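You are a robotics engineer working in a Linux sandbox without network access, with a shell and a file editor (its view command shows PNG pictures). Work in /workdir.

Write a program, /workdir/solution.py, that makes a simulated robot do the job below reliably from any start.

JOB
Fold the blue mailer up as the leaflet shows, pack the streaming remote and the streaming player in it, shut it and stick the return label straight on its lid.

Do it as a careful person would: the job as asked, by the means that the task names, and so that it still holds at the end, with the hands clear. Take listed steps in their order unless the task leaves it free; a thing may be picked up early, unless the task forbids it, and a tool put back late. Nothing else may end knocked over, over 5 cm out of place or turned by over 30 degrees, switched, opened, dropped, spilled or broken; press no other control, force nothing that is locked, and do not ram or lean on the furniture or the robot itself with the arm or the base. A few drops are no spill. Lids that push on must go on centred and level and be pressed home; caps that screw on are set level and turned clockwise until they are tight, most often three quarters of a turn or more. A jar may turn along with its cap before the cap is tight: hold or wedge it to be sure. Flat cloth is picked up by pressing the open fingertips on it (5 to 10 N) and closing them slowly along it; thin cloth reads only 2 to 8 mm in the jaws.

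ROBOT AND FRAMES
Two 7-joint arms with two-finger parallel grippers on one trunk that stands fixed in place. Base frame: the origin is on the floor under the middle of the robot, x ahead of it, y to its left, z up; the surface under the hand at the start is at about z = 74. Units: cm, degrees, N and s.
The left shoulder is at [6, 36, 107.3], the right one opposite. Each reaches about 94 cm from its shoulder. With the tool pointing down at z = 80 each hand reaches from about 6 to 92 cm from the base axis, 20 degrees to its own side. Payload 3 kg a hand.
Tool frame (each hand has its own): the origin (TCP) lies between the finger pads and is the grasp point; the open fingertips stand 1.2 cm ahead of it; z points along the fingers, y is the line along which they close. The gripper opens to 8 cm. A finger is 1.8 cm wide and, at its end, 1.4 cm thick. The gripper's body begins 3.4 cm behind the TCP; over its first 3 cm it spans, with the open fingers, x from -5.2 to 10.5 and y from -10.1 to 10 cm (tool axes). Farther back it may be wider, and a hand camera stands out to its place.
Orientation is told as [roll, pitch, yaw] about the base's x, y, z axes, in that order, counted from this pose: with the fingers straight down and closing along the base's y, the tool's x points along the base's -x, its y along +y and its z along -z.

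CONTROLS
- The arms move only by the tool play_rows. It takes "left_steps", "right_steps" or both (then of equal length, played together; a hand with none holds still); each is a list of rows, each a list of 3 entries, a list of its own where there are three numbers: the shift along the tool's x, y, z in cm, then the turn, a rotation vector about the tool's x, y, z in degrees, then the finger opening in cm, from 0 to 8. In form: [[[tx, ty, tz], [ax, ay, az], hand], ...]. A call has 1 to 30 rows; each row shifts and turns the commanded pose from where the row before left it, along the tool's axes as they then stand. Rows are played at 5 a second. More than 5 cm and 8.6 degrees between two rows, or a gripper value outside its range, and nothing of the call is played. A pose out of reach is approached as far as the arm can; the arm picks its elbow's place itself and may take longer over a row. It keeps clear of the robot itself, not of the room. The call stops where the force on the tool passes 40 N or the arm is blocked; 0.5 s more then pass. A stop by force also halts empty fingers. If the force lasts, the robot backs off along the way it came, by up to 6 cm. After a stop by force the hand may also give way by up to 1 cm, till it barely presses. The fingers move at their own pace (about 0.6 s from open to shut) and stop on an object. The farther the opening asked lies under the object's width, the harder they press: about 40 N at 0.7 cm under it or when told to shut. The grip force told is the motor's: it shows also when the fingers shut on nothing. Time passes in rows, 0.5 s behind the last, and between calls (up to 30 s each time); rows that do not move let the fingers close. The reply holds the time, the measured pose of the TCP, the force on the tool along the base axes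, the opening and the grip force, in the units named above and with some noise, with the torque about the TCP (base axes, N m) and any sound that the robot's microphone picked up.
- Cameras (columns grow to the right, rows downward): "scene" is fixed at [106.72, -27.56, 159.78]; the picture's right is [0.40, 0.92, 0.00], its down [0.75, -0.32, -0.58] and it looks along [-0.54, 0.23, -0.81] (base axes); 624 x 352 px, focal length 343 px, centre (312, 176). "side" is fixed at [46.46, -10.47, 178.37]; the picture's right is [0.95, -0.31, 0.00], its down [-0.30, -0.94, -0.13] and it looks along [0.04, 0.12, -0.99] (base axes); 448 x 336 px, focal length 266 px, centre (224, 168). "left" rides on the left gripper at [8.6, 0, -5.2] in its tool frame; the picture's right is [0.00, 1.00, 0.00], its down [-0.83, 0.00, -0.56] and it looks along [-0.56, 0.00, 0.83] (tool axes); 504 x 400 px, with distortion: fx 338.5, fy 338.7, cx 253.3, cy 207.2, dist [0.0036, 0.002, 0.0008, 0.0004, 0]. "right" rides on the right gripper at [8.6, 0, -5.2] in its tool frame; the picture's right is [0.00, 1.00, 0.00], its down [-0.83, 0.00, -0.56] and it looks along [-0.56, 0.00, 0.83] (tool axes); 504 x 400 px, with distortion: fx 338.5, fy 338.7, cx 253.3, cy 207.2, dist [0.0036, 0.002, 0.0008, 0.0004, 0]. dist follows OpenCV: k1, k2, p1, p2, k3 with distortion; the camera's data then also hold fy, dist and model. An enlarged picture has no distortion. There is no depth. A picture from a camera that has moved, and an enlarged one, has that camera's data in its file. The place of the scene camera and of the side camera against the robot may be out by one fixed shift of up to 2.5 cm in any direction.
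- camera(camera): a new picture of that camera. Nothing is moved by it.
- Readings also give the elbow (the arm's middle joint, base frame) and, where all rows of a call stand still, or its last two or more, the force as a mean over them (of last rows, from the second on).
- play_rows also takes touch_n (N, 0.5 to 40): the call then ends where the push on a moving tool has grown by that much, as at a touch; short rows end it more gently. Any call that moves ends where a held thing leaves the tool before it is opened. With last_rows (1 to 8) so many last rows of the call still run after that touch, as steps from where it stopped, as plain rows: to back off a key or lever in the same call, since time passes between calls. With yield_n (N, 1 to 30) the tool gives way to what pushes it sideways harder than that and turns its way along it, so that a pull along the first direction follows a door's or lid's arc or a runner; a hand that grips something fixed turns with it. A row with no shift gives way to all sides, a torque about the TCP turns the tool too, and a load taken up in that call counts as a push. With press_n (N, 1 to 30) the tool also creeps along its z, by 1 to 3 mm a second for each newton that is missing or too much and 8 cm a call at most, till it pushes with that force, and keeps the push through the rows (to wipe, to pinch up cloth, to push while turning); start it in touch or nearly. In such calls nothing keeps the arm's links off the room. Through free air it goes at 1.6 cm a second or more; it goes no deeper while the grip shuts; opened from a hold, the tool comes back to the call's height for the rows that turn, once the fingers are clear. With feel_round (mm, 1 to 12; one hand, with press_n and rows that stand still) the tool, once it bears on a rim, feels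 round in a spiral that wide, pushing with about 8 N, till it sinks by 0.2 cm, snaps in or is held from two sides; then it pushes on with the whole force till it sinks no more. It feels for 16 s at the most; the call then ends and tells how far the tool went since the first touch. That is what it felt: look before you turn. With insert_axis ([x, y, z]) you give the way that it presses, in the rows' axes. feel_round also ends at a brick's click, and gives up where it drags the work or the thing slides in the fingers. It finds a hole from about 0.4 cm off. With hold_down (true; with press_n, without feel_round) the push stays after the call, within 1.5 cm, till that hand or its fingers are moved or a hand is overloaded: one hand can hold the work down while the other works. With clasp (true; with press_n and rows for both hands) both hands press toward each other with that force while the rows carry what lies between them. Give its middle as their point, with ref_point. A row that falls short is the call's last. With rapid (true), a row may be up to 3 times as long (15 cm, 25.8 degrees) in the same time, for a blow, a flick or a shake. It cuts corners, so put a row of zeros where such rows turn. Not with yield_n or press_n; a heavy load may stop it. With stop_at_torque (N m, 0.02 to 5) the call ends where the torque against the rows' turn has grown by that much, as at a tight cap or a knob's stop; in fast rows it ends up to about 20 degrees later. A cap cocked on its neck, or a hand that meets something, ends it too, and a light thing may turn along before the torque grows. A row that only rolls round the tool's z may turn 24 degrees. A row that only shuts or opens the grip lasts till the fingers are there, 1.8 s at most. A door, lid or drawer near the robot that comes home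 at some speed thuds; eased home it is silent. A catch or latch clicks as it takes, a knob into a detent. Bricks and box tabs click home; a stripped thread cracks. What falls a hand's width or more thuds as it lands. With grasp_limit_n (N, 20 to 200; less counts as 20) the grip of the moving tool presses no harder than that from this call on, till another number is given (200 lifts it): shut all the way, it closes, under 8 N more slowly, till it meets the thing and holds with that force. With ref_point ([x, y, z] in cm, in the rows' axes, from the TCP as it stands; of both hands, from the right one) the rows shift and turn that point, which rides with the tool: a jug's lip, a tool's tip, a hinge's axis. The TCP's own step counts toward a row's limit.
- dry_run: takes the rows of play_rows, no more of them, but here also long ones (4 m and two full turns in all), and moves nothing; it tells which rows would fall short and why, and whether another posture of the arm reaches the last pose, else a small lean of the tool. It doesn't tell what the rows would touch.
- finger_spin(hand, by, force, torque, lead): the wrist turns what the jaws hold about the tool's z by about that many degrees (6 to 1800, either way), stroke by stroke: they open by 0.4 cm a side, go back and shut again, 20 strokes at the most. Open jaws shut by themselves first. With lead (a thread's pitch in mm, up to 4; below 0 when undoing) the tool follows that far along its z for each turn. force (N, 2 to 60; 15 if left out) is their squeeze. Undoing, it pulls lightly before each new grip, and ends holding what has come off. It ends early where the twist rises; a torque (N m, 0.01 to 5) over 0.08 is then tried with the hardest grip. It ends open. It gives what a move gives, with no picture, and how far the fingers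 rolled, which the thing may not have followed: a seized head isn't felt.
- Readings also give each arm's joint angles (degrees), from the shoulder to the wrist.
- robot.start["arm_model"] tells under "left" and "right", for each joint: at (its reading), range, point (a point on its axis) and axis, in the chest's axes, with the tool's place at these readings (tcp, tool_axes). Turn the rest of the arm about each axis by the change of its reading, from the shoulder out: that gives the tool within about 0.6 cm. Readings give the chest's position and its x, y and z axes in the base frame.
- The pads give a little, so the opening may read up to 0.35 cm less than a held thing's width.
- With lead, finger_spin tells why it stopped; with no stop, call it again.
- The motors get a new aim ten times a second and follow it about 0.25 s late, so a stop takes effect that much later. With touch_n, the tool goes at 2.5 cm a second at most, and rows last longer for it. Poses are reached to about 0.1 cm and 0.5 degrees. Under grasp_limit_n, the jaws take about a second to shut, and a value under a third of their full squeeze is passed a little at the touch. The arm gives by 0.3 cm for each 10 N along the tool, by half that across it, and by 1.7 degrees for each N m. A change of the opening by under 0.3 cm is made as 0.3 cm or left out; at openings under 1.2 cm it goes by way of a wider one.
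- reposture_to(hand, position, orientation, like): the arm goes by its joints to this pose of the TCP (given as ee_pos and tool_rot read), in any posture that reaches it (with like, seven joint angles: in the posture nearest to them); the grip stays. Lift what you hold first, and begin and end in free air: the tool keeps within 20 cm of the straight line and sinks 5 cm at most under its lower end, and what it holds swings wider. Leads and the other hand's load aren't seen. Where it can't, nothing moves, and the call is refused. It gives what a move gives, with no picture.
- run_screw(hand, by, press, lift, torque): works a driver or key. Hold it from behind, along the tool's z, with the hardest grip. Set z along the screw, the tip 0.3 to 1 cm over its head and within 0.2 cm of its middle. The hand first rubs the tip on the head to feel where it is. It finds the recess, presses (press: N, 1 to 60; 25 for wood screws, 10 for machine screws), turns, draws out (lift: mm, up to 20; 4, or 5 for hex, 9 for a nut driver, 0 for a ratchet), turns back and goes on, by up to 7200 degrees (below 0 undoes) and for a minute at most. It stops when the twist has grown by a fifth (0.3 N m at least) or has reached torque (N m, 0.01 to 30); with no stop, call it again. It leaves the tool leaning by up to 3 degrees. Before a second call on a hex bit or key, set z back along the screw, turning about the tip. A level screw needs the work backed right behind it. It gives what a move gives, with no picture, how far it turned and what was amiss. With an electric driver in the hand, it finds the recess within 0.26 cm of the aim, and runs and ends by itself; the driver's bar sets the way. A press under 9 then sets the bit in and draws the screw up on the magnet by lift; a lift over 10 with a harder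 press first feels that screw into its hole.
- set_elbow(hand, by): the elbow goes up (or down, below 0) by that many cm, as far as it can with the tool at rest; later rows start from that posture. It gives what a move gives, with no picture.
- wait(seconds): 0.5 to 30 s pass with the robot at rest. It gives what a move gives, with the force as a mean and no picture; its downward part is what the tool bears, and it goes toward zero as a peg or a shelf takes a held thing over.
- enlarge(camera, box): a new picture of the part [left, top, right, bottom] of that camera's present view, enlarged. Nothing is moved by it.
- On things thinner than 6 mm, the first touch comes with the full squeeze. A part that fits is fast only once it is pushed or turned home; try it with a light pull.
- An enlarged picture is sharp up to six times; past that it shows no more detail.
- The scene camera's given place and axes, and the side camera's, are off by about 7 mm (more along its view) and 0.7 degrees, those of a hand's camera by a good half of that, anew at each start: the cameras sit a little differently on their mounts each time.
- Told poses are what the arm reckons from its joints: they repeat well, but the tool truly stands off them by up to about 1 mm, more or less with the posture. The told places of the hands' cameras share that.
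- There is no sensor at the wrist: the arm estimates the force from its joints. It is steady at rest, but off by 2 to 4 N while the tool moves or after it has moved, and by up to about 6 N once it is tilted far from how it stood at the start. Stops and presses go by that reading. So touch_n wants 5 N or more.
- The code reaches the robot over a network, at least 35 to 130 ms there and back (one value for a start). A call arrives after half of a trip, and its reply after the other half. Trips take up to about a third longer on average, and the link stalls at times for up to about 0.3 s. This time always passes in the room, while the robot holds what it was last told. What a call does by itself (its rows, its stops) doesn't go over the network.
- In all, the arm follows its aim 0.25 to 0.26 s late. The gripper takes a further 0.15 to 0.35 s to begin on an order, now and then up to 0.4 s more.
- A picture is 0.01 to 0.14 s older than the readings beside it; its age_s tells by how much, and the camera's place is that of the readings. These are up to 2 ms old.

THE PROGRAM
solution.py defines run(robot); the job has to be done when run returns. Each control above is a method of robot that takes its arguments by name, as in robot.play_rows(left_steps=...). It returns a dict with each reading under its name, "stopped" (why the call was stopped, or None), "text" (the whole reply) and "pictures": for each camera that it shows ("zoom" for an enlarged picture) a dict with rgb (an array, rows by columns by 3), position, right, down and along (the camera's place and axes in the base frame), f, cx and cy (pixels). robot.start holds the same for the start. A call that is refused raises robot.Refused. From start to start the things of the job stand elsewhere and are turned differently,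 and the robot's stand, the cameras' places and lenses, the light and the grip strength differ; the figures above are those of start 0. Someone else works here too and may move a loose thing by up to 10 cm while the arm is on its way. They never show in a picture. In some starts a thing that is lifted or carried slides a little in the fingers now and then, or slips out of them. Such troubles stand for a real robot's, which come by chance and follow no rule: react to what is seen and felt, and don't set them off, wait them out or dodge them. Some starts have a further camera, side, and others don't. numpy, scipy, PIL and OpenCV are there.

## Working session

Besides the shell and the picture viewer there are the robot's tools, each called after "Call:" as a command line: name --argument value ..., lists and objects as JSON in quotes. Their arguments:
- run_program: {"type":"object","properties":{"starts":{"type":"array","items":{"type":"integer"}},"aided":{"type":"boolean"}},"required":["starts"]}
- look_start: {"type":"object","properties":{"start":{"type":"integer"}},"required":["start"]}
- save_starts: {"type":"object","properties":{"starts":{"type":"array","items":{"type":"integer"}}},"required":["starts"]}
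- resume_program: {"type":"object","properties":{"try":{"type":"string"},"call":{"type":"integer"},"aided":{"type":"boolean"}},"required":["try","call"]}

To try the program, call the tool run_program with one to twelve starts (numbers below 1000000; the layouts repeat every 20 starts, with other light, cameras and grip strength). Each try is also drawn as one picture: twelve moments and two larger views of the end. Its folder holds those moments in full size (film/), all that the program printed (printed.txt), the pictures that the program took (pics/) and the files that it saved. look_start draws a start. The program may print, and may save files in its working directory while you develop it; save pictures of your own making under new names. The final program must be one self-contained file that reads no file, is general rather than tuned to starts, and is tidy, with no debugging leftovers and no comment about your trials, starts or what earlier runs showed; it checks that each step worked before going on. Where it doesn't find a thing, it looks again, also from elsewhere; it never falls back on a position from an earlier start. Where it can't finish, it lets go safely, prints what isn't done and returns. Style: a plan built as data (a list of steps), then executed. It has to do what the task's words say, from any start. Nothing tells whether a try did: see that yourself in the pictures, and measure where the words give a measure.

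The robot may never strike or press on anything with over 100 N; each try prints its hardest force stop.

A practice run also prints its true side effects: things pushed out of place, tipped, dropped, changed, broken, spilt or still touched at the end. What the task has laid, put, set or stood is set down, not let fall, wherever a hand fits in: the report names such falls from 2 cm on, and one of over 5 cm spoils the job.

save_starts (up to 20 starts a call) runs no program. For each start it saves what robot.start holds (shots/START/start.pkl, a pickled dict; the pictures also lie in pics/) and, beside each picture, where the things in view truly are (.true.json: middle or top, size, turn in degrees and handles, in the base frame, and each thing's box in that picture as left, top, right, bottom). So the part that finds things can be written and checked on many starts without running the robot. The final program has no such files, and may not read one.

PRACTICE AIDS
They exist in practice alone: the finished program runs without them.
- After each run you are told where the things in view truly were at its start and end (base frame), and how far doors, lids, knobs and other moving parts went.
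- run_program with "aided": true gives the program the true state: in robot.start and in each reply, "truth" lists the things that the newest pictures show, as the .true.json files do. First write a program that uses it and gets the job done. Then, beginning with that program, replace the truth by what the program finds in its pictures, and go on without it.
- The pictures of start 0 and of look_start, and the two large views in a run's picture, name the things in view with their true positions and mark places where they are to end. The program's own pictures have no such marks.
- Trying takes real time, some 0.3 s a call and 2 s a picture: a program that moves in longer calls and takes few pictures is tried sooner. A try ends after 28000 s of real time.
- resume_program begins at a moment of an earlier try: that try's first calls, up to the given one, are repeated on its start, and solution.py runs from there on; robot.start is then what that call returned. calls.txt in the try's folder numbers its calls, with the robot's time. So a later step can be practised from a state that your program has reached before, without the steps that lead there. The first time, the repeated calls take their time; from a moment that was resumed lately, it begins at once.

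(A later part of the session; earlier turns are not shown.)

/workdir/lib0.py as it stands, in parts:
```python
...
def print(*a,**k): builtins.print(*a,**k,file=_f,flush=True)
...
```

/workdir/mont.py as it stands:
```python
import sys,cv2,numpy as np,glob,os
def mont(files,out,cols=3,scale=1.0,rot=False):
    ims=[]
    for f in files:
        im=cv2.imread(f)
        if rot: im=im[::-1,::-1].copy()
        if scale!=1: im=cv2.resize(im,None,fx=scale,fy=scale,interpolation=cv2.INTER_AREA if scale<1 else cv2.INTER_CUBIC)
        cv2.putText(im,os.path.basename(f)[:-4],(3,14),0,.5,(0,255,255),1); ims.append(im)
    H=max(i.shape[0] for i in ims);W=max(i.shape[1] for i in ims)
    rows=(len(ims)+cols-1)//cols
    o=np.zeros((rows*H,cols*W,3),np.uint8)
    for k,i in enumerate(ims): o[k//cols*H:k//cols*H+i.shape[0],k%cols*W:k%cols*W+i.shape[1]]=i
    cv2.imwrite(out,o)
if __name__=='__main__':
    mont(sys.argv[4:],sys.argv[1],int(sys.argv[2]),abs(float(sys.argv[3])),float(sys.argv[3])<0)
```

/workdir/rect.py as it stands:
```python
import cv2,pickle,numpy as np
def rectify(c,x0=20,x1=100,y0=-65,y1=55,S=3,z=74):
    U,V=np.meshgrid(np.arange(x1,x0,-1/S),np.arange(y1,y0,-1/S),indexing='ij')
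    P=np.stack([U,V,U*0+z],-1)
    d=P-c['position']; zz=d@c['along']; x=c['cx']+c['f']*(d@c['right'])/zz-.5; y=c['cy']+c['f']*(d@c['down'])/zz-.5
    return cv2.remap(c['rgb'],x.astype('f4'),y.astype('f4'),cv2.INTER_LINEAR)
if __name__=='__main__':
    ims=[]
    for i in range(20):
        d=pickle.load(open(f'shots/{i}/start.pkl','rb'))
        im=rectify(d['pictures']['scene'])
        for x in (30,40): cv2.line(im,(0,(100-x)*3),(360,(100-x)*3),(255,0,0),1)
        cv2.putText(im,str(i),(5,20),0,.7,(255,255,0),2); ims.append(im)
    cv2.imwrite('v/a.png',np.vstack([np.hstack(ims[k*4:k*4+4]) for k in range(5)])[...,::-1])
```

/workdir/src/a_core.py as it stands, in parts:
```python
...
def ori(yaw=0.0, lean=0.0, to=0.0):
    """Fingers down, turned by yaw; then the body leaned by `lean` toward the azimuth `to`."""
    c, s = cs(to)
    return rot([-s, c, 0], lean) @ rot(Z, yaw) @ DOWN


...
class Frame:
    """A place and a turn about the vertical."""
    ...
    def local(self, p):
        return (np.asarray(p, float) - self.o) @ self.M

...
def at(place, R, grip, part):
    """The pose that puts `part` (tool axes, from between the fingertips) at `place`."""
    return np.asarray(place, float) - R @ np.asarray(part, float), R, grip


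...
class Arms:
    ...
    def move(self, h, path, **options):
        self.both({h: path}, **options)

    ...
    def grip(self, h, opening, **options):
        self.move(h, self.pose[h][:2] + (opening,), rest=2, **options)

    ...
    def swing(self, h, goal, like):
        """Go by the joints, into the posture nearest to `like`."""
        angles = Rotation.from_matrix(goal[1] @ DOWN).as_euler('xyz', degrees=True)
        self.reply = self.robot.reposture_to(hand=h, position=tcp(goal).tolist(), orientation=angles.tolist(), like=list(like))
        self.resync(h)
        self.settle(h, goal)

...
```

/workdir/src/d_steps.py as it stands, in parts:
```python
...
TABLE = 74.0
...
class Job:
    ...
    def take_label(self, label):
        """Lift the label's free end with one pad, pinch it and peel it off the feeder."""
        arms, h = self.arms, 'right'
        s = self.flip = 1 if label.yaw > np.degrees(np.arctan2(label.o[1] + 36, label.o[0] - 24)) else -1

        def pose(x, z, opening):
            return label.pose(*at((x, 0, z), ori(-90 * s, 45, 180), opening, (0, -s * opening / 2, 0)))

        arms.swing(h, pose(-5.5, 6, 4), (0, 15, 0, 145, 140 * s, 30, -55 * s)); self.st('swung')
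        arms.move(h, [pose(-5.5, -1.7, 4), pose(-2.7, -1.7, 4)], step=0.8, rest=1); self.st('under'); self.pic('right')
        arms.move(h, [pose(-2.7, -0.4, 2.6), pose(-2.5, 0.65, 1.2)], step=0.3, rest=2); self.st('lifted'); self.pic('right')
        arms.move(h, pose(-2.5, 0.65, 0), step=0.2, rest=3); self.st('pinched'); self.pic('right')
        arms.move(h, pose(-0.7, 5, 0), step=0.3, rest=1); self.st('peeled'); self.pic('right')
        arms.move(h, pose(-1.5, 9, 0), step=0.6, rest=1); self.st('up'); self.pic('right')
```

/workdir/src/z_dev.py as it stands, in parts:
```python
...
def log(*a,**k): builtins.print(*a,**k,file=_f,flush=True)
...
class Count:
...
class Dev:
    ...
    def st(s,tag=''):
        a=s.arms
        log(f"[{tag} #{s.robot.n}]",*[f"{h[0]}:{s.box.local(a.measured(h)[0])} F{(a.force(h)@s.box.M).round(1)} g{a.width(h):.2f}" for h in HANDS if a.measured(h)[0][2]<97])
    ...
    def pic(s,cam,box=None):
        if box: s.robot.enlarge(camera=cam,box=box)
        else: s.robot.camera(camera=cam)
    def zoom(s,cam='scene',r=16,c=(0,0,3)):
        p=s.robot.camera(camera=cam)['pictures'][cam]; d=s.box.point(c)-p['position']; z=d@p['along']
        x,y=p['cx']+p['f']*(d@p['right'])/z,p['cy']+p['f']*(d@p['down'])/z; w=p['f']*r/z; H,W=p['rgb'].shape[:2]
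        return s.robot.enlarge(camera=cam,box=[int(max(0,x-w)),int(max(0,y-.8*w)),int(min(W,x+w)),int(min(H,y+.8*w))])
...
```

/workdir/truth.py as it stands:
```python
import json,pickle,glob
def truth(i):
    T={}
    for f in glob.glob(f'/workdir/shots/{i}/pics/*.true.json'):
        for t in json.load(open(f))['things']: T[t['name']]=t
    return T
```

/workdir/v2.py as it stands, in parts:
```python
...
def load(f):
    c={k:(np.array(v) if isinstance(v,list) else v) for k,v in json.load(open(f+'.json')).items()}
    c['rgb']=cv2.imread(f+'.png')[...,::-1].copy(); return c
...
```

Call:
resume_program --try "071_start12" --call 565 --aided true

```text
start 12: the program ran to its end; ended at 919 s after 14 calls; force stops 0; side effects: rp label is still touched; picture: runs/074_start12/film.png
truly, at the start (base frame, cm): blue mailer middle [55.3, -5.3, 74.1], turned -87.0 degrees; streaming remote middle [47.3, 25.4, 74.8], turned -68.0 degrees; blue mailer inside top [55.7, -5.3, 74.3], turned -87.0 degrees; streaming player middle [65.1, 24.0, 74.8], turned -109.0 degrees; return label middle [59.4, -44.0, 81.5], turned -78.0 degrees; blue mailer right inner wall middle [56.2, -24.1, 74.1], turned to 0.0 degrees (shut 90.0, open 0.0); blue mailer right wall top middle [56.1, -20.9, 74.1], turned to 0.0 degrees (shut 90.0, open 0.0); blue mailer right outer wall middle [55.9, -17.6, 74.1], turned to -0.0 degrees (shut 90.0, open 0.0); blue mailer right front ear middle [47.7, -17.1, 74.1], turned to -0.0 degrees (shut 90.0, open 0.0); blue mailer right back ear middle [64.1, -16.3, 74.1], turned to 0.0 degrees (shut 90.0, open 0.0); label feeder middle [63.4, -43.1, 77.7], turned -78.0 degrees; blue mailer front wall middle [47.0, -5.8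, 74.1], turned to 0.0 degrees (shut 90.0, open 0.0); blue mailer right lid wing middle [72.4, -14.8, 74.1], turned to 0.0 degrees (shut 90.0, open 0.0); blue mailer left inner wall middle [54.3, 13.5, 74.1], turned to 0.0 degrees (shut 90.0, open 0.0); blue mailer back wall middle [63.6, -4.9, 74.1], turned to -0.0 degrees (shut 90.0, open 0.0); blue mailer left wall top middle [54.5, 10.2, 74.1], turned to 0.0 degrees (shut 90.0, open 0.0)
truly, at the end (base frame, cm): return label middle [59.6, -44.1, 88.3], turned -78.0 degrees; label feeder middle [63.4, -43.2, 77.7], turned -78.0 degrees; network plug middle [71.6, -53.8, 74.6], turned 90.0 degrees; network plug middle [71.6, -58.2, 74.6], turned 90.0 degrees; power plug middle [71.8, -63.8, 74.5], turned 90.0 degrees; power plug middle [71.8, -68.2, 74.5], turned 90.0 degrees; bottom letter boxes door middle [69.7, -70.6, 107.0], turned to 0.0 degrees (shut 0.0, open 105.0); blue network lead middle [84.8, -56.0, 74.3]; blue mailer right wall top middle [56.4, -11.8, 80.1], turned to 85.6 degrees (shut 90.0, open 0.0); blue mailer right outer wall middle [56.4, -12.1, 77.1], turned to 89.5 degrees (shut 90.0, open 0.0); blue mailer right inner wall middle [56.4, -11.4, 77.2], turned to 93.6 degrees (shut 90.0, open 0.0); black power lead middle [84.8, -66.0, 74.2]; teal t-shirt middle [78.0, 43.3, 78.1], its own corners (two of the hem, then the upper outer ends) [[84.4, 43.3, 74.6], [78.3, 43.1, 74.6], [74.5, 52.7, 74.6], [83.0, 35.2, 74.6]], the middle of its top edge [70.4, 46.2, 75.1], 18% lying open; blue mailer lid middle [56.6, -2.7, 79.9], turned to 90.5 degrees (shut 90.0, open 0.0); blue mailer back wall middle [61.9, -2.8, 77.1], turned to 91.1 degrees (shut 90.0, open 0.0); blue mailer front wall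 middle [51.1, -2.6, 77.1], turned to 89.2 degrees (shut 90.0, open 0.0)
truly, parts that move: blue mailer right inner wall turns from 90 (shut) to 0 (open) degrees: 0 at the start, 0 to 93.6 on the way, 93.6 at the end; blue mailer right wall top turns from 90 (shut) to 0 (open) degrees: 0 at the start, 0 to 85.6 on the way, 85.6 at the end; blue mailer right outer wall turns from 90 (shut) to 0 (open) degrees: -0 at the start, -0 to 89.5 on the way, 89.5 at the end; blue mailer right front ear turns from 90 (shut) to 0 (open) degrees: -0 at the start, -0 to -0 on the way, -0 at the end; blue mailer right back ear turns from 90 (shut) to 0 (open) degrees: 0 at the start, 0 to 0 on the way, 0 at the end; blue mailer front wall turns from 90 (shut) to 0 (open) degrees: 0 at the start, 0 to 89.2 on the way, 89.2 at the end; blue mailer right lid wing turns from 90 (shut) to 0 (open) degrees: 0 at the start, 0 to 0 on the way, 0 at the end; blue mailer left inner wall turns from 90 (shut) to 0 (open) degrees: 0 at the start, 0 to 0 on the way, 0 at the end
```

```bash
cd /workdir && ./lg 260; python3 mont.py v/a.png 3 1 runs/074*/pics/*.png
```

```text
/workdir/runs/074_start12
    swing@1 r [ -8   6  -1 143 128  19 -54] 
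    q@2 r [ -8   6  -1 143 127  18 -54] [ 17 -38 138]
[swung #2] r:[-4.15  0.06  7.35] F[ 1.1  2.5 -1.1] g4.00
    q@3 r [-10  21   0 135 139  23 -67] [ 25 -39 134]
[under #3] r:[-1.41 -0.03 -0.25] F[-0.1  3.4 -1.4] g4.00
    q@5 r [-10  18   0 136 138  23 -65] [ 23 -39 135]
[lifted #5] r:[-2.15 -0.07  1.05] F[ 0.9  1.1 -1.5] g1.21
    q@7 r [-10  18   0 137 138  24 -67] [ 23 -39 135]
[pinched #7] r:[-2.46 -0.04  0.9 ] F[2.3 2.8 4.9] g0.04
    q@9 r [-10  14   2 136 132  18 -58] [ 21 -38 136]
[peeled #9] r:[-0.8  -0.08  4.96] F[ 2.   1.9 -2.9] g0.04
    q@11 r [-11   7   4 139 124  16 -48] [ 18 -38 138]
[up #11] r:[-1.59 -0.07  8.89] F[ 2.2  3.4 -2.7] g0.04
[{'name': 'return label', 'centre': [59.6, -44.1, 88.3], 'size': [6.0, 8.5, 0.0], 'yaw': -78.0, 'tilt': 50, 'foot_top_z': [85.1, 91.5]}, {'name': 'label feeder', 'centre': [63.4, -43.2, 77.7], 'size': [12.0, 11.8, 7.5], 'yaw': -78.0, 'tilt': 0, 'foot_top_z': [
```

View /workdir/v/a.png

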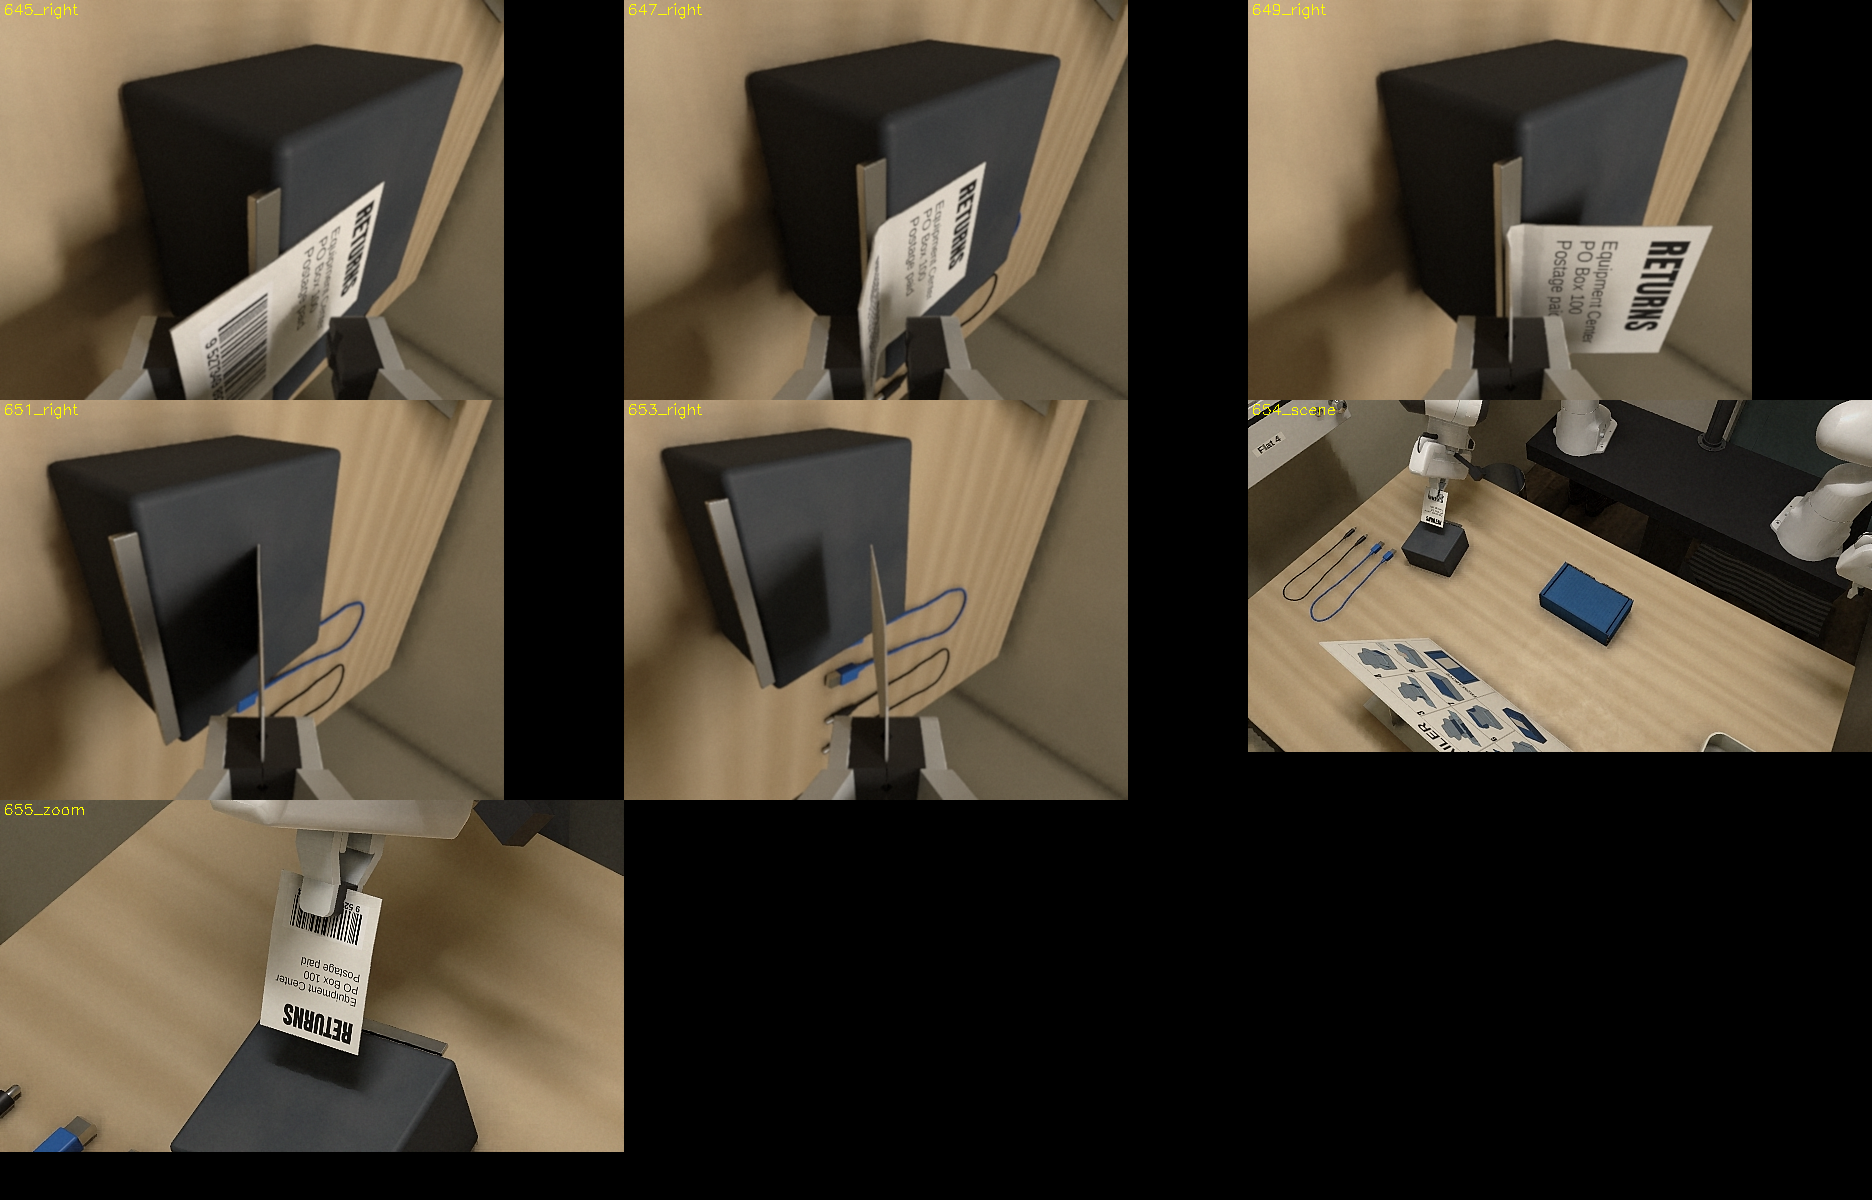

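```bash
cd /workdir && python3 - <<'E'
s=open('src/d_steps.py').read()
s=s.replace('''        arms.move(h, [pose(-2.7, -0.4, 2.6), pose(-2.5, 0.65, 1.2)], step=0.3, rest=2); self.st('lifted'); self.pic('right')
        arms.move(h, pose(-2.5, 0.65, 0), step=0.2, rest=3); self.st('pinched'); self.pic('right')
''','''        arms.move(h, [pose(-2.7, -0.4, 2.6), pose(-2.7, 1.0, 1.2)], step=0.3, rest=2); self.st('lifted'); self.pic('right')
        arms.grip(h, 0.0); self.st('pinched'); self.pic('right')
''')
s+='''
    def lay_label(self):
        """Set the label's far end on the lid and roll the rest down behind it."""
        arms, h, s = self.arms, 'right', self.flip

        def pose(u, z, opening=0.0, lean=45):
            return self.box.pose(*at((u + 0.15, -2, 6.1 + z), ori(-90 * s, lean, 180), opening, (0, -s * opening / 2, 0)))

        arms.swing(h, pose(-0.4, 11), (20, 10, 10, 140, -110, 35, 60 if s < 0 else -120)); self.st('swung'); self.lab()
        arms.move(h, pose(-0.4, 5.2), step=0.5, rest=1); self.st('touch'); self.pic('right'); self.lab()
        arms.move(h, pose(-1.4, 3.6), step=0.2, rest=1); self.st('mid'); self.pic('right'); self.lab()
        arms.move(h, [pose(-2.1, 2.2), pose(-2.35, 1.3)], step=0.2, rest=1); self.st('down'); self.pic('right'); self.lab()
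        arms.move(h, [pose(-2.35, 1.3, g) for g in (0.6, 1.2, 1.8)], rest=3); self.st('open'); self.pic('right'); self.lab()
        arms.move(h, pose(-3.6, 1.3, 1.8), step=0.2, rest=1); self.st('back'); self.pic('right'); self.lab()
        arms.move(h, pose(-6, 1.3, 1.8), step=0.2, rest=1); self.st('out'); self.pic('right'); self.lab()
'''
open('src/d_steps.py','w').write(s)
s=open('src/z_dev.py').read()
s+='''    def lab(s,cam='scene'):
        r=s.robot.camera(camera=cam)
        for t in r['truth']:
            if t['name']=='return label': log('    label',s.box.local(t['centre']),'yaw',round(t['yaw']+90-s.box.yaw,1),'tilt',t['tilt'],np.array(t['foot_top_z'])-74)
            if t['name']=='blue mailer lid': log('    lid',t['centre'],t['now'])
'''
open('src/z_dev.py','w').write(s)
E
cat > src/y_run.py <<'E'


def run(robot):
    robot=Count(robot); robot.joints=True
    J=type('J',(Job,Dev),{})(robot); arms=J.arms
    J.edge=36; J.clear=TABLE+20
    L=Frame((59.4,-44.0,81.5),12); B=Frame((56.6,-2.7,74),-1); J.box=L
    J.take_label(L); J.box=B
    J.lay_label()
    r=J.zoom(c=(0,0,6),r=12)
E
./mk
```

```text
(no output)
```

Call:
resume_program --try "071_start12" --call 565 --aided true

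```text
start 12: the program ran to its end; ended at 944 s after 35 calls; force stops 0; side effects: none; picture: runs/075_start12/film.png
truly, at the start (base frame, cm): blue mailer middle [55.3, -5.3, 74.1], turned -87.0 degrees; streaming remote middle [47.3, 25.4, 74.8], turned -68.0 degrees; blue mailer inside top [55.7, -5.3, 74.3], turned -87.0 degrees; streaming player middle [65.1, 24.0, 74.8], turned -109.0 degrees; return label middle [59.4, -44.0, 81.5], turned -78.0 degrees; blue mailer right inner wall middle [56.2, -24.1, 74.1], turned to 0.0 degrees (shut 90.0, open 0.0); blue mailer right wall top middle [56.1, -20.9, 74.1], turned to 0.0 degrees (shut 90.0, open 0.0); blue mailer right outer wall middle [55.9, -17.6, 74.1], turned to -0.0 degrees (shut 90.0, open 0.0); blue mailer right front ear middle [47.7, -17.1, 74.1], turned to -0.0 degrees (shut 90.0, open 0.0); blue mailer right back ear middle [64.1, -16.3, 74.1], turned to 0.0 degrees (shut 90.0, open 0.0); label feeder middle [63.4, -43.1, 77.7], turned -78.0 degrees; blue mailer front wall middle [47.0, -5.8, 74.1], turned to 0.0 degrees (shut 90.0, open 0.0); blue mailer right lid wing middle [72.4, -14.8, 74.1], turned to 0.0 degrees (shut 90.0, open 0.0); blue mailer left inner wall middle [54.3, 13.5, 74.1], turned to 0.0 degrees (shut 90.0, open 0.0); blue mailer back wall middle [63.6, -4.9, 74.1], turned to -0.0 degrees (shut 90.0, open 0.0); blue mailer left wall top middle [54.5, 10.2, 74.1], turned to 0.0 degrees (shut 90.0, open 0.0)
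truly, at the end (base frame, cm): return label middle [56.9, -4.8, 80.1], turned -91.0 degrees; blue mailer tuck flap middle [51.2, -2.6, 77.1], turned to 88.8 degrees (shut 90.0, open 0.0); blue mailer front wall middle [50.8, -2.6, 77.1], turned to 89.3 degrees (shut 90.0, open 0.0); blue mailer lid middle [56.3, -2.8, 79.9], turned to 90.8 degrees (shut 90.0, open 0.0); blue mailer right wall top middle [56.0, -11.8, 80.1], turned to 85.6 degrees (shut 90.0, open 0.0); blue mailer right lid wing middle [56.1, -10.9, 77.7], turned to 91.5 degrees (shut 90.0, open 0.0); blue mailer right inner wall middle [56.0, -11.4, 77.2], turned to 93.6 degrees (shut 90.0, open 0.0); blue mailer right outer wall middle [56.0, -12.1, 77.1], turned to 89.5 degrees (shut 90.0, open 0.0); blue mailer back wall middle [61.6, -2.9, 77.1], turned to 91.0 degrees (shut 90.0, open 0.0); blue mailer left wall top middle [56.6, 6.3, 80.1], turned to 82.0 degrees (shut 90.0, open 0.0); blue mailer left lid wing middle [56.6, 5.3, 77.7], turned to 93.1 degrees (shut 90.0, open 0.0); blue mailer left inner wall middle [56.6, 5.9, 77.2], turned to 97.2 degrees (shut 90.0, open 0.0); blue mailer left outer wall middle [56.6, 6.6, 77.1], turned to 89.6 degrees (shut 90.0, open 0.0); label feeder middle [63.4, -43.1, 77.7], turned -78.0 degrees; mailer leaflet middle [93.9, -8.8, 87.3], turned -93.0 degrees; teal t-shirt middle [78.0, 43.3, 78.1], its own corners (two of the hem, then the upper outer ends) [[84.4, 43.3, 74.6], [78.3, 43.1, 74.6], [74.5, 52.7, 74.6], [83.0, 35.2, 74.6]], the middle of its top edge [70.4, 46.2, 75.1], 18% lying open
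truly, parts that move: blue mailer right inner wall turns from 90 (shut) to 0 (open) degrees: 0 at the start, 0 to 93.6 on the way, 93.6 at the end; blue mailer right wall top turns from 90 (shut) to 0 (open) degrees: 0 at the start, 0 to 85.6 on the way, 85.6 at the end; blue mailer right outer wall turns from 90 (shut) to 0 (open) degrees: -0 at the start, -0 to 89.5 on the way, 89.5 at the end; blue mailer right front ear turns from 90 (shut) to 0 (open) degrees: -0 at the start, -0 to -0 on the way, -0 at the end; blue mailer right back ear turns from 90 (shut) to 0 (open) degrees: 0 at the start, 0 to 0 on the way, 0 at the end; blue mailer front wall turns from 90 (shut) to 0 (open) degrees: 0 at the start, 0 to 89.3 on the way, 89.3 at the end; blue mailer right lid wing turns from 90 (shut) to 0 (open) degrees: 0 at the start, 0 to 91.5 on the way, 91.5 at the end; blue mailer left inner wall turns from 90 (shut) to 0 (open) degrees: 0 at the start, 0 to 97.2 on the way, 97.2 at the end
```

```bash
cd /workdir && ./lg 260; python3 mont.py v/a.png 4 .9 runs/075*/pics/*right.png runs/075*/pics/*zoom.png
```

```text
/workdir/runs/075_start12
    swing@1 r [ -8   6  -1 143 128  19 -54] 
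    q@2 r [ -8   6  -1 143 127  18 -54] [ 17 -38 138]
[swung #2] r:[-4.15  0.06  7.35] F[ 1.1  2.5 -1.1] g4.00
    q@3 r [-10  21   0 134 139  23 -67] [ 25 -39 134]
[under #3] r:[-1.38 -0.01 -0.28] F[-0.1  3.  -1.5] g4.00
    q@5 r [-10  17   1 137 137  22 -65] [ 23 -39 135]
[lifted #5] r:[-2.42 -0.09  1.42] F[ 0.5  2.2 -1.7] g1.21
    q@7 r [-10  17   1 137 137  22 -65] [ 23 -39 135]
[pinched #7] r:[-2.54 -0.1   1.39] F[-1.6  2.4 -1.2] g0.02
    q@9 r [-10  14   2 136 131  18 -58] [ 21 -38 136]
[peeled #9] r:[-0.8  -0.1   4.99] F[ 1.7  3.1 -3.3] g0.02
    q@11 r [-11   7   4 139 124  16 -48] [ 18 -38 138]
[up #11] r:[-1.59 -0.05  8.92] F[ 1.8  2.7 -0.6] g0.02
    swing@13 r [  44   14  -12  129  -96   20 -146] 
    q@14 r [  44   14  -12  129  -97   21 -146] [ 18 -26 136]
[swung #14] r:[-0.24 -2.01 17.09] F[ 0.1  1.6 -1.2] g0.02
    label [ 1.83 -1.97 14.6 ] yaw 0.0 tilt 50 [11.3 17.8]
    lid [56.6, -2.7, 79.9] 90.5
    q@16 r [  44   22  -11  126 -107   21 -134] [ 21 -24 134]
[touch #16] r:[-0.24 -1.98 11.34] F[-0.7  0.7  0.6] g0.02
    label [ 2.13 -1.96  9.1 ] yaw 0.0 tilt 44 [ 6.2 12.1]
    lid [56.6, -2.7, 79.9] 90.5
    q@19 r [  46   24  -12  126 -110   22 -129] [ 21 -23 133]
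[mid #19] r:[-1.22 -2.01  9.79] F[-0.5  0.8  0.2] g0.02
    label [ 1.63 -1.97  8.3 ] yaw 0.0 tilt 29 [ 6.2 10.5]
    lid [56.6, -2.7, 79.9] 90.5
    q@22 r [  46   26  -11  126 -114   23 -124] [ 22 -22 132]
[down #22] r:[-2.17 -2.02  7.44] F[-0.3  2.   1.1] g0.02
    label [ 0.93 -1.98  7.1 ] yaw 0.0 tilt 4 [6.1 8.1]
    lid [56.5, -2.7, 79.9] 90.5
    q@25 r [  45   26  -12  126 -112   22 -126] [ 22 -22 132]
[open #25] r:[-1.61 -1.98  8.06] F[-0.9  1.  -0.7] g1.83
    label [ 0.84 -2.09  7.1 ] yaw 0.0 tilt 2 [6.  8.2]
    lid [56.3, -2.8, 79.9] 90.8
    q@28 r [  46   25  -11  128 -113   24 -125] [ 21 -22 133]
[back #28] r:[-2.81 -2.    8.08] F[ 0.2  1.3 -0.2] g1.83
    label [ 0.54 -2.09  6.8 ] yaw 0.0 tilt 2 [6.  7.5]
    lid [56.3, -2.8, 79.9] 90.8
    q@31 r [  47   22  -10  131 -113   25 -123] [ 20 -23 133]
[out #31] r:[-5.25 -2.01  8.14] F[ 0.4  2.5 -1. ] g1.83
    label [ 0.34 -2.09  6.1 ] yaw 0.0 tilt 2 [5.9 6.2]
    lid [56.3, -2.8, 79.9] 90.8
```

View /workdir/v/a.png

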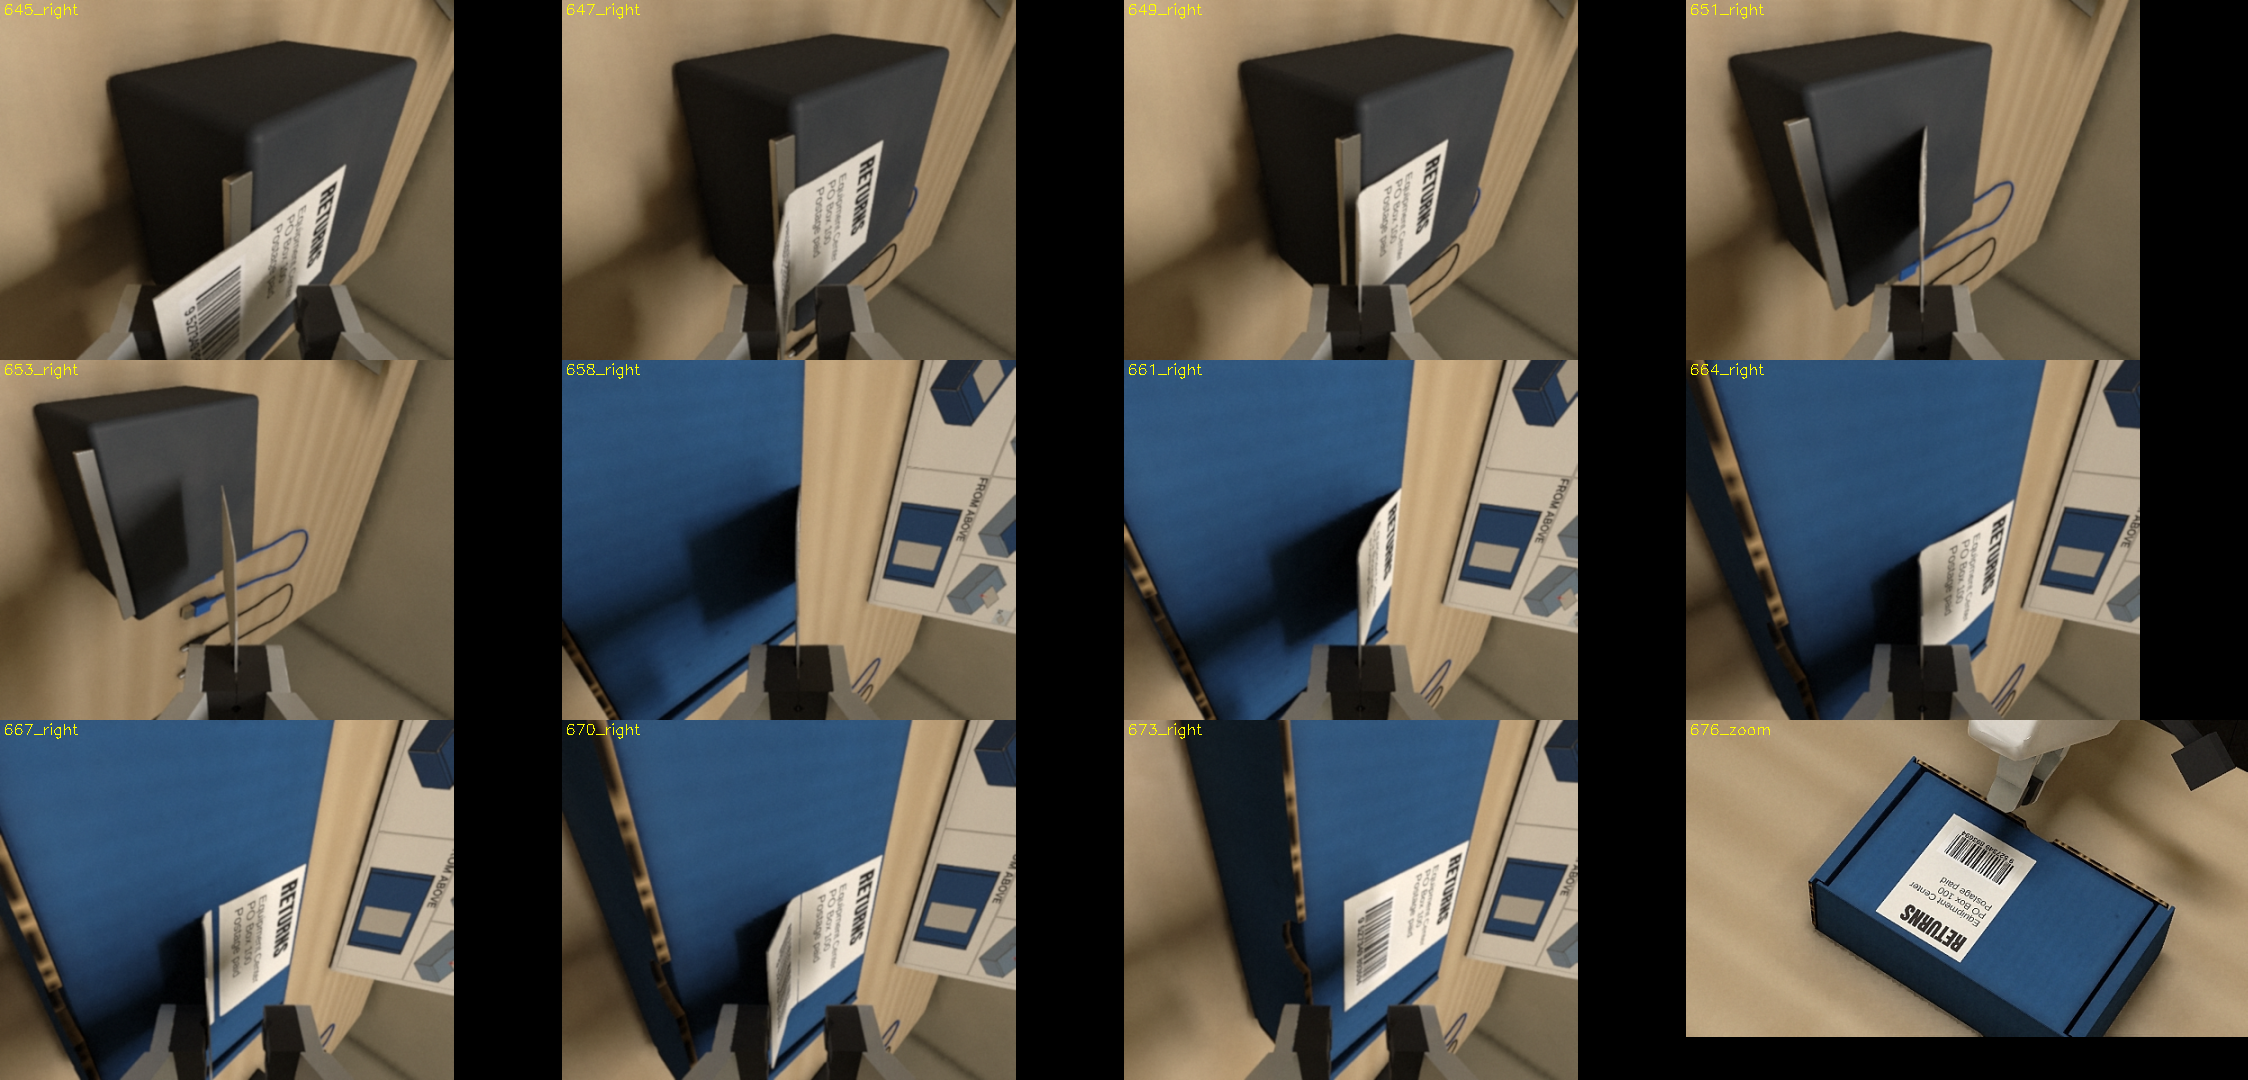

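```bash
cd /workdir && cat geo.py sil.py v1.py | cut -c1-220; python3 - <<'E'
from truth import truth
import pickle,numpy as np
for i in range(20):
    T=truth(i); d=pickle.load(open(f'shots/{i}/start.pkl','rb')); P=d['pictures']
    print(i,T['blue mailer']['foot_top_z'],T['blue mailer']['size'],'scene',np.round(P['scene']['position']),P['scene']['rgb'].shape[:2],round(P['scene']['f']),'side',np.round(P['side']['position']) if 'side' in P else None, 'hand',P['left']['rgb'].shape[:2],round(P['left']['f']),np.round(P['left'].get('dist',[0])[:2],3))
E
```

```text
from truth import *
import numpy as np, collections
acc=collections.defaultdict(list)
for i in range(20):
    T=truth(i); c=np.array(T['blue mailer']['centre'][:2])
    ax=[ (t['axis'],n) for n,t in T.items() if 'axis' in t]
    # refine yaw with pivots
    a=np.radians(T['blue mailer']['yaw']+90)
    ang=[]
    for n,t in T.items():
        if 'centre' in t and ('inner wall' in n or 'wall top' in n):
            d=np.array(t['centre'][:2])-c; ang.append(np.arctan2(-d[0],d[1]) if 'left' in n else np.arctan2(d[0],-d[1]))
    if ang: a=np.mean(ang)
    M=np.array([[np.cos(a),np.sin(a)],[-np.sin(a),np.cos(a)]])
    for n,t in T.items():
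        if 'axis' in t:
            acc[n].append(np.r_[M@(np.array(t['pivot'][:2])-c),M@(np.array(t['centre'][:2])-c),M@(np.array(t.get('handles',[[np.nan]*2])[0][:2])-c)])
for n in sorted(acc): print(n,len(acc[n]),np.mean(acc[n],0).round(2))
import pickle,numpy as np,cv2
from scipy.spatial.transform import Rotation as Rot
out=pickle.load(open('runs/028_start12/sil.pkl','rb')); ims=[]
for p,pos,r,g in out:
    print(np.round(p['position'],1),np.round(p['along'],2),np.round(p['down'],2),pos,r)
    S=14; X,Zz=np.meshgrid(np.arange(-14,14,1/S),np.arange(24,-3,-1/S))
    P=np.stack([pos[0]+X,pos[1]+0*X,pos[2]-1.2+Zz],-1); d=P-p['position']; z=d@p['along']
    im=cv2.remap(p['rgb'],(p['cx']+p['f']*(d@p['right'])/z-.5).astype('f4'),(p['cy']+p['f']*(d@p['down'])/z-.5).astype('f4'),cv2.INTER_CUBIC)
    for x in range(-12,13,2): cv2.line(im,((x+14)*S,0),((x+14)*S,27*S),(255,0,0) if x==0 else (0,200,0),1) if x%4==0 else None
    for z in range(0,24,4): cv2.line(im,(0,(24-z)*S),(28*S,(24-z)*S),(0,200,0),1)
    ims.append(im)
cv2.imwrite('v/a.png',np.hstack(ims)[...,::-1])
import cv2,pickle,numpy as np
from rect import rectify
from truth import truth
ims=[]
for i in range(20):
    d=pickle.load(open(f'shots/{i}/start.pkl','rb'))
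    cam='side' if 'side' in d['pictures'] else 'scene'
    im=rectify(d['pictures'][cam],x0=20,x1=105,y0=-5,y1=75,S=3)
    T=truth(i)
    for n in ('streaming remote','streaming player'):
        if n in T:
            c=T[n]['centre']; cv2.circle(im,(int((75-c[1])*3),int((105-c[0])*3)),3,(255,0,0),-1)
    cv2.putText(im,f'{i} {cam}',(5,20),0,.6,(255,255,0),2); ims.append(im)
    print(i,cam,[(n[10:],T[n]['centre'][:2],T[n]['yaw']) for n in('streaming remote','streaming player') if n in T])
cv2.imwrite('v/a.png',np.vstack([np.hstack(ims[k*5:k*5+5]) for k in range(4)])[...,::-1])
0 [74.0, 74.3] [18.6, 10.8, 0.3] scene [107. -28. 160.] (352, 624) 343 side [ 46. -10. 178.] hand (400, 504) 338 [0.004 0.002]
1 [74.0, 74.3] [18.6, 10.8, 0.3] scene [ 98.  19. 158.] (352, 624) 411 side [ 27.  24. 172.] hand (400, 504) 338 [0.004 0.002]
2 [74.0, 74.3] [18.6, 10.8, 0.3] scene [ 88.  50. 144.] (352, 624) 378 side [ 38. -30. 176.] hand (400, 504) 338 [0.004 0.002]
3 [74.0, 74.3] [18.6, 10.8, 0.3] scene [ 88. -46. 166.] (352, 624) 421 side [ 39.  16. 180.] hand (400, 504) 338 [0.004 0.002]
4 [74.0, 74.3] [18.6, 10.8, 0.3] scene [102.  47. 150.] (352, 624) 445 side [ 48. -25. 175.] hand (400, 504) 338 [0.004 0.002]
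5 [74.0, 74.3] [18.6, 10.8, 0.3] scene [106. -29. 164.] (352, 624) 375 side [ 26. -13. 210.] hand (400, 504) 338 [0.004 0.002]
6 [74.0, 74.3] [18.6, 10.8, 0.3] scene [ 88.  36. 158.] (352, 624) 333 side [ 24.  13. 204.] hand (400, 504) 338 [0.004 0.002]
7 [74.0, 74.3] [18.6, 10.8, 0.3] scene [ 99. -45. 164.] (352, 624) 363 side [ 39. -13. 182.] hand (400, 504) 338 [0.004 0.002]
8 [74.0, 74.3] [18.6, 10.8, 0.3] scene [103.  46. 150.] (352, 624) 386 side [ 42. -68. 157.] hand (400, 504) 338 [0.004 0.002]
9 [74.0, 74.3] [18.6, 10.8, 0.3] scene [ 65.  76. 142.] (352, 624) 484 side [ 19. -12. 213.] hand (400, 504) 338 [0.004 0.002]
10 [74.0, 74.3] [18.6, 10.8, 0.3] scene [ 37.  70. 139.] (352, 624) 366 side [ 26.  -7. 178.] hand (400, 504) 338 [0.004 0.002]
11 [74.0, 74.3] [18.6, 10.8, 0.3] scene [ 11.  21. 161.] (352, 624) 344 side [ 21. -26. 208.] hand (400, 504) 338 [0.004 0.002]
12 [74.0, 74.3] [18.6, 10.8, 0.3] scene [ 99.  19. 165.] (352, 624) 416 side [ 39. -18. 180.] hand (400, 504) 338 [0.004 0.002]
13 [74.0, 74.3] [18.6, 10.8, 0.3] scene [ 30.  73. 146.] (352, 624) 330 side [ 38. -18. 179.] hand (400, 504) 338 [0.004 0.002]
14 [74.0, 74.3] [18.6, 10.8, 0.3] scene [103. -37. 164.] (352, 624) 389 side [ 44.  10. 183.] hand (400, 504) 338 [0.004 0.002]
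15 [74.0, 74.3] [18.6, 10.8, 0.3] scene [ 27.  74. 141.] (352, 624) 414 side [ 39. -15. 178.] hand (400, 504) 338 [0.004 0.002]
16 [74.0, 74.3] [18.6, 10.8, 0.3] scene [ 41.  62. 152.] (352, 624) 460 side [  4. -19. 210.] hand (400, 504) 338 [0.004 0.002]
17 [74.0, 74.3] [18.6, 10.8, 0.3] scene [ 30.  68. 143.] (352, 624) 390 side [ 24. -16. 175.] hand (400, 504) 338 [0.004 0.002]
18 [74.0, 74.3] [18.6, 10.8, 0.3] scene [ 97. -42. 158.] (352, 624) 331 side [ 44.  -7. 177.] hand (400, 504) 338 [0.004 0.002]
19 [74.0, 74.3] [18.6, 10.8, 0.3] scene [ 88.  56. 150.] (352, 624) 374 side [ 50.  -5. 178.] hand (400, 504) 338 [0.004 0.002]
```

```bash
cd /workdir && python3 mont.py v/a.png 4 0.75 $(for i in $(seq 0 19); do echo shots/$i/pics/000_scene.png; done)
```

```text
(no output)
```

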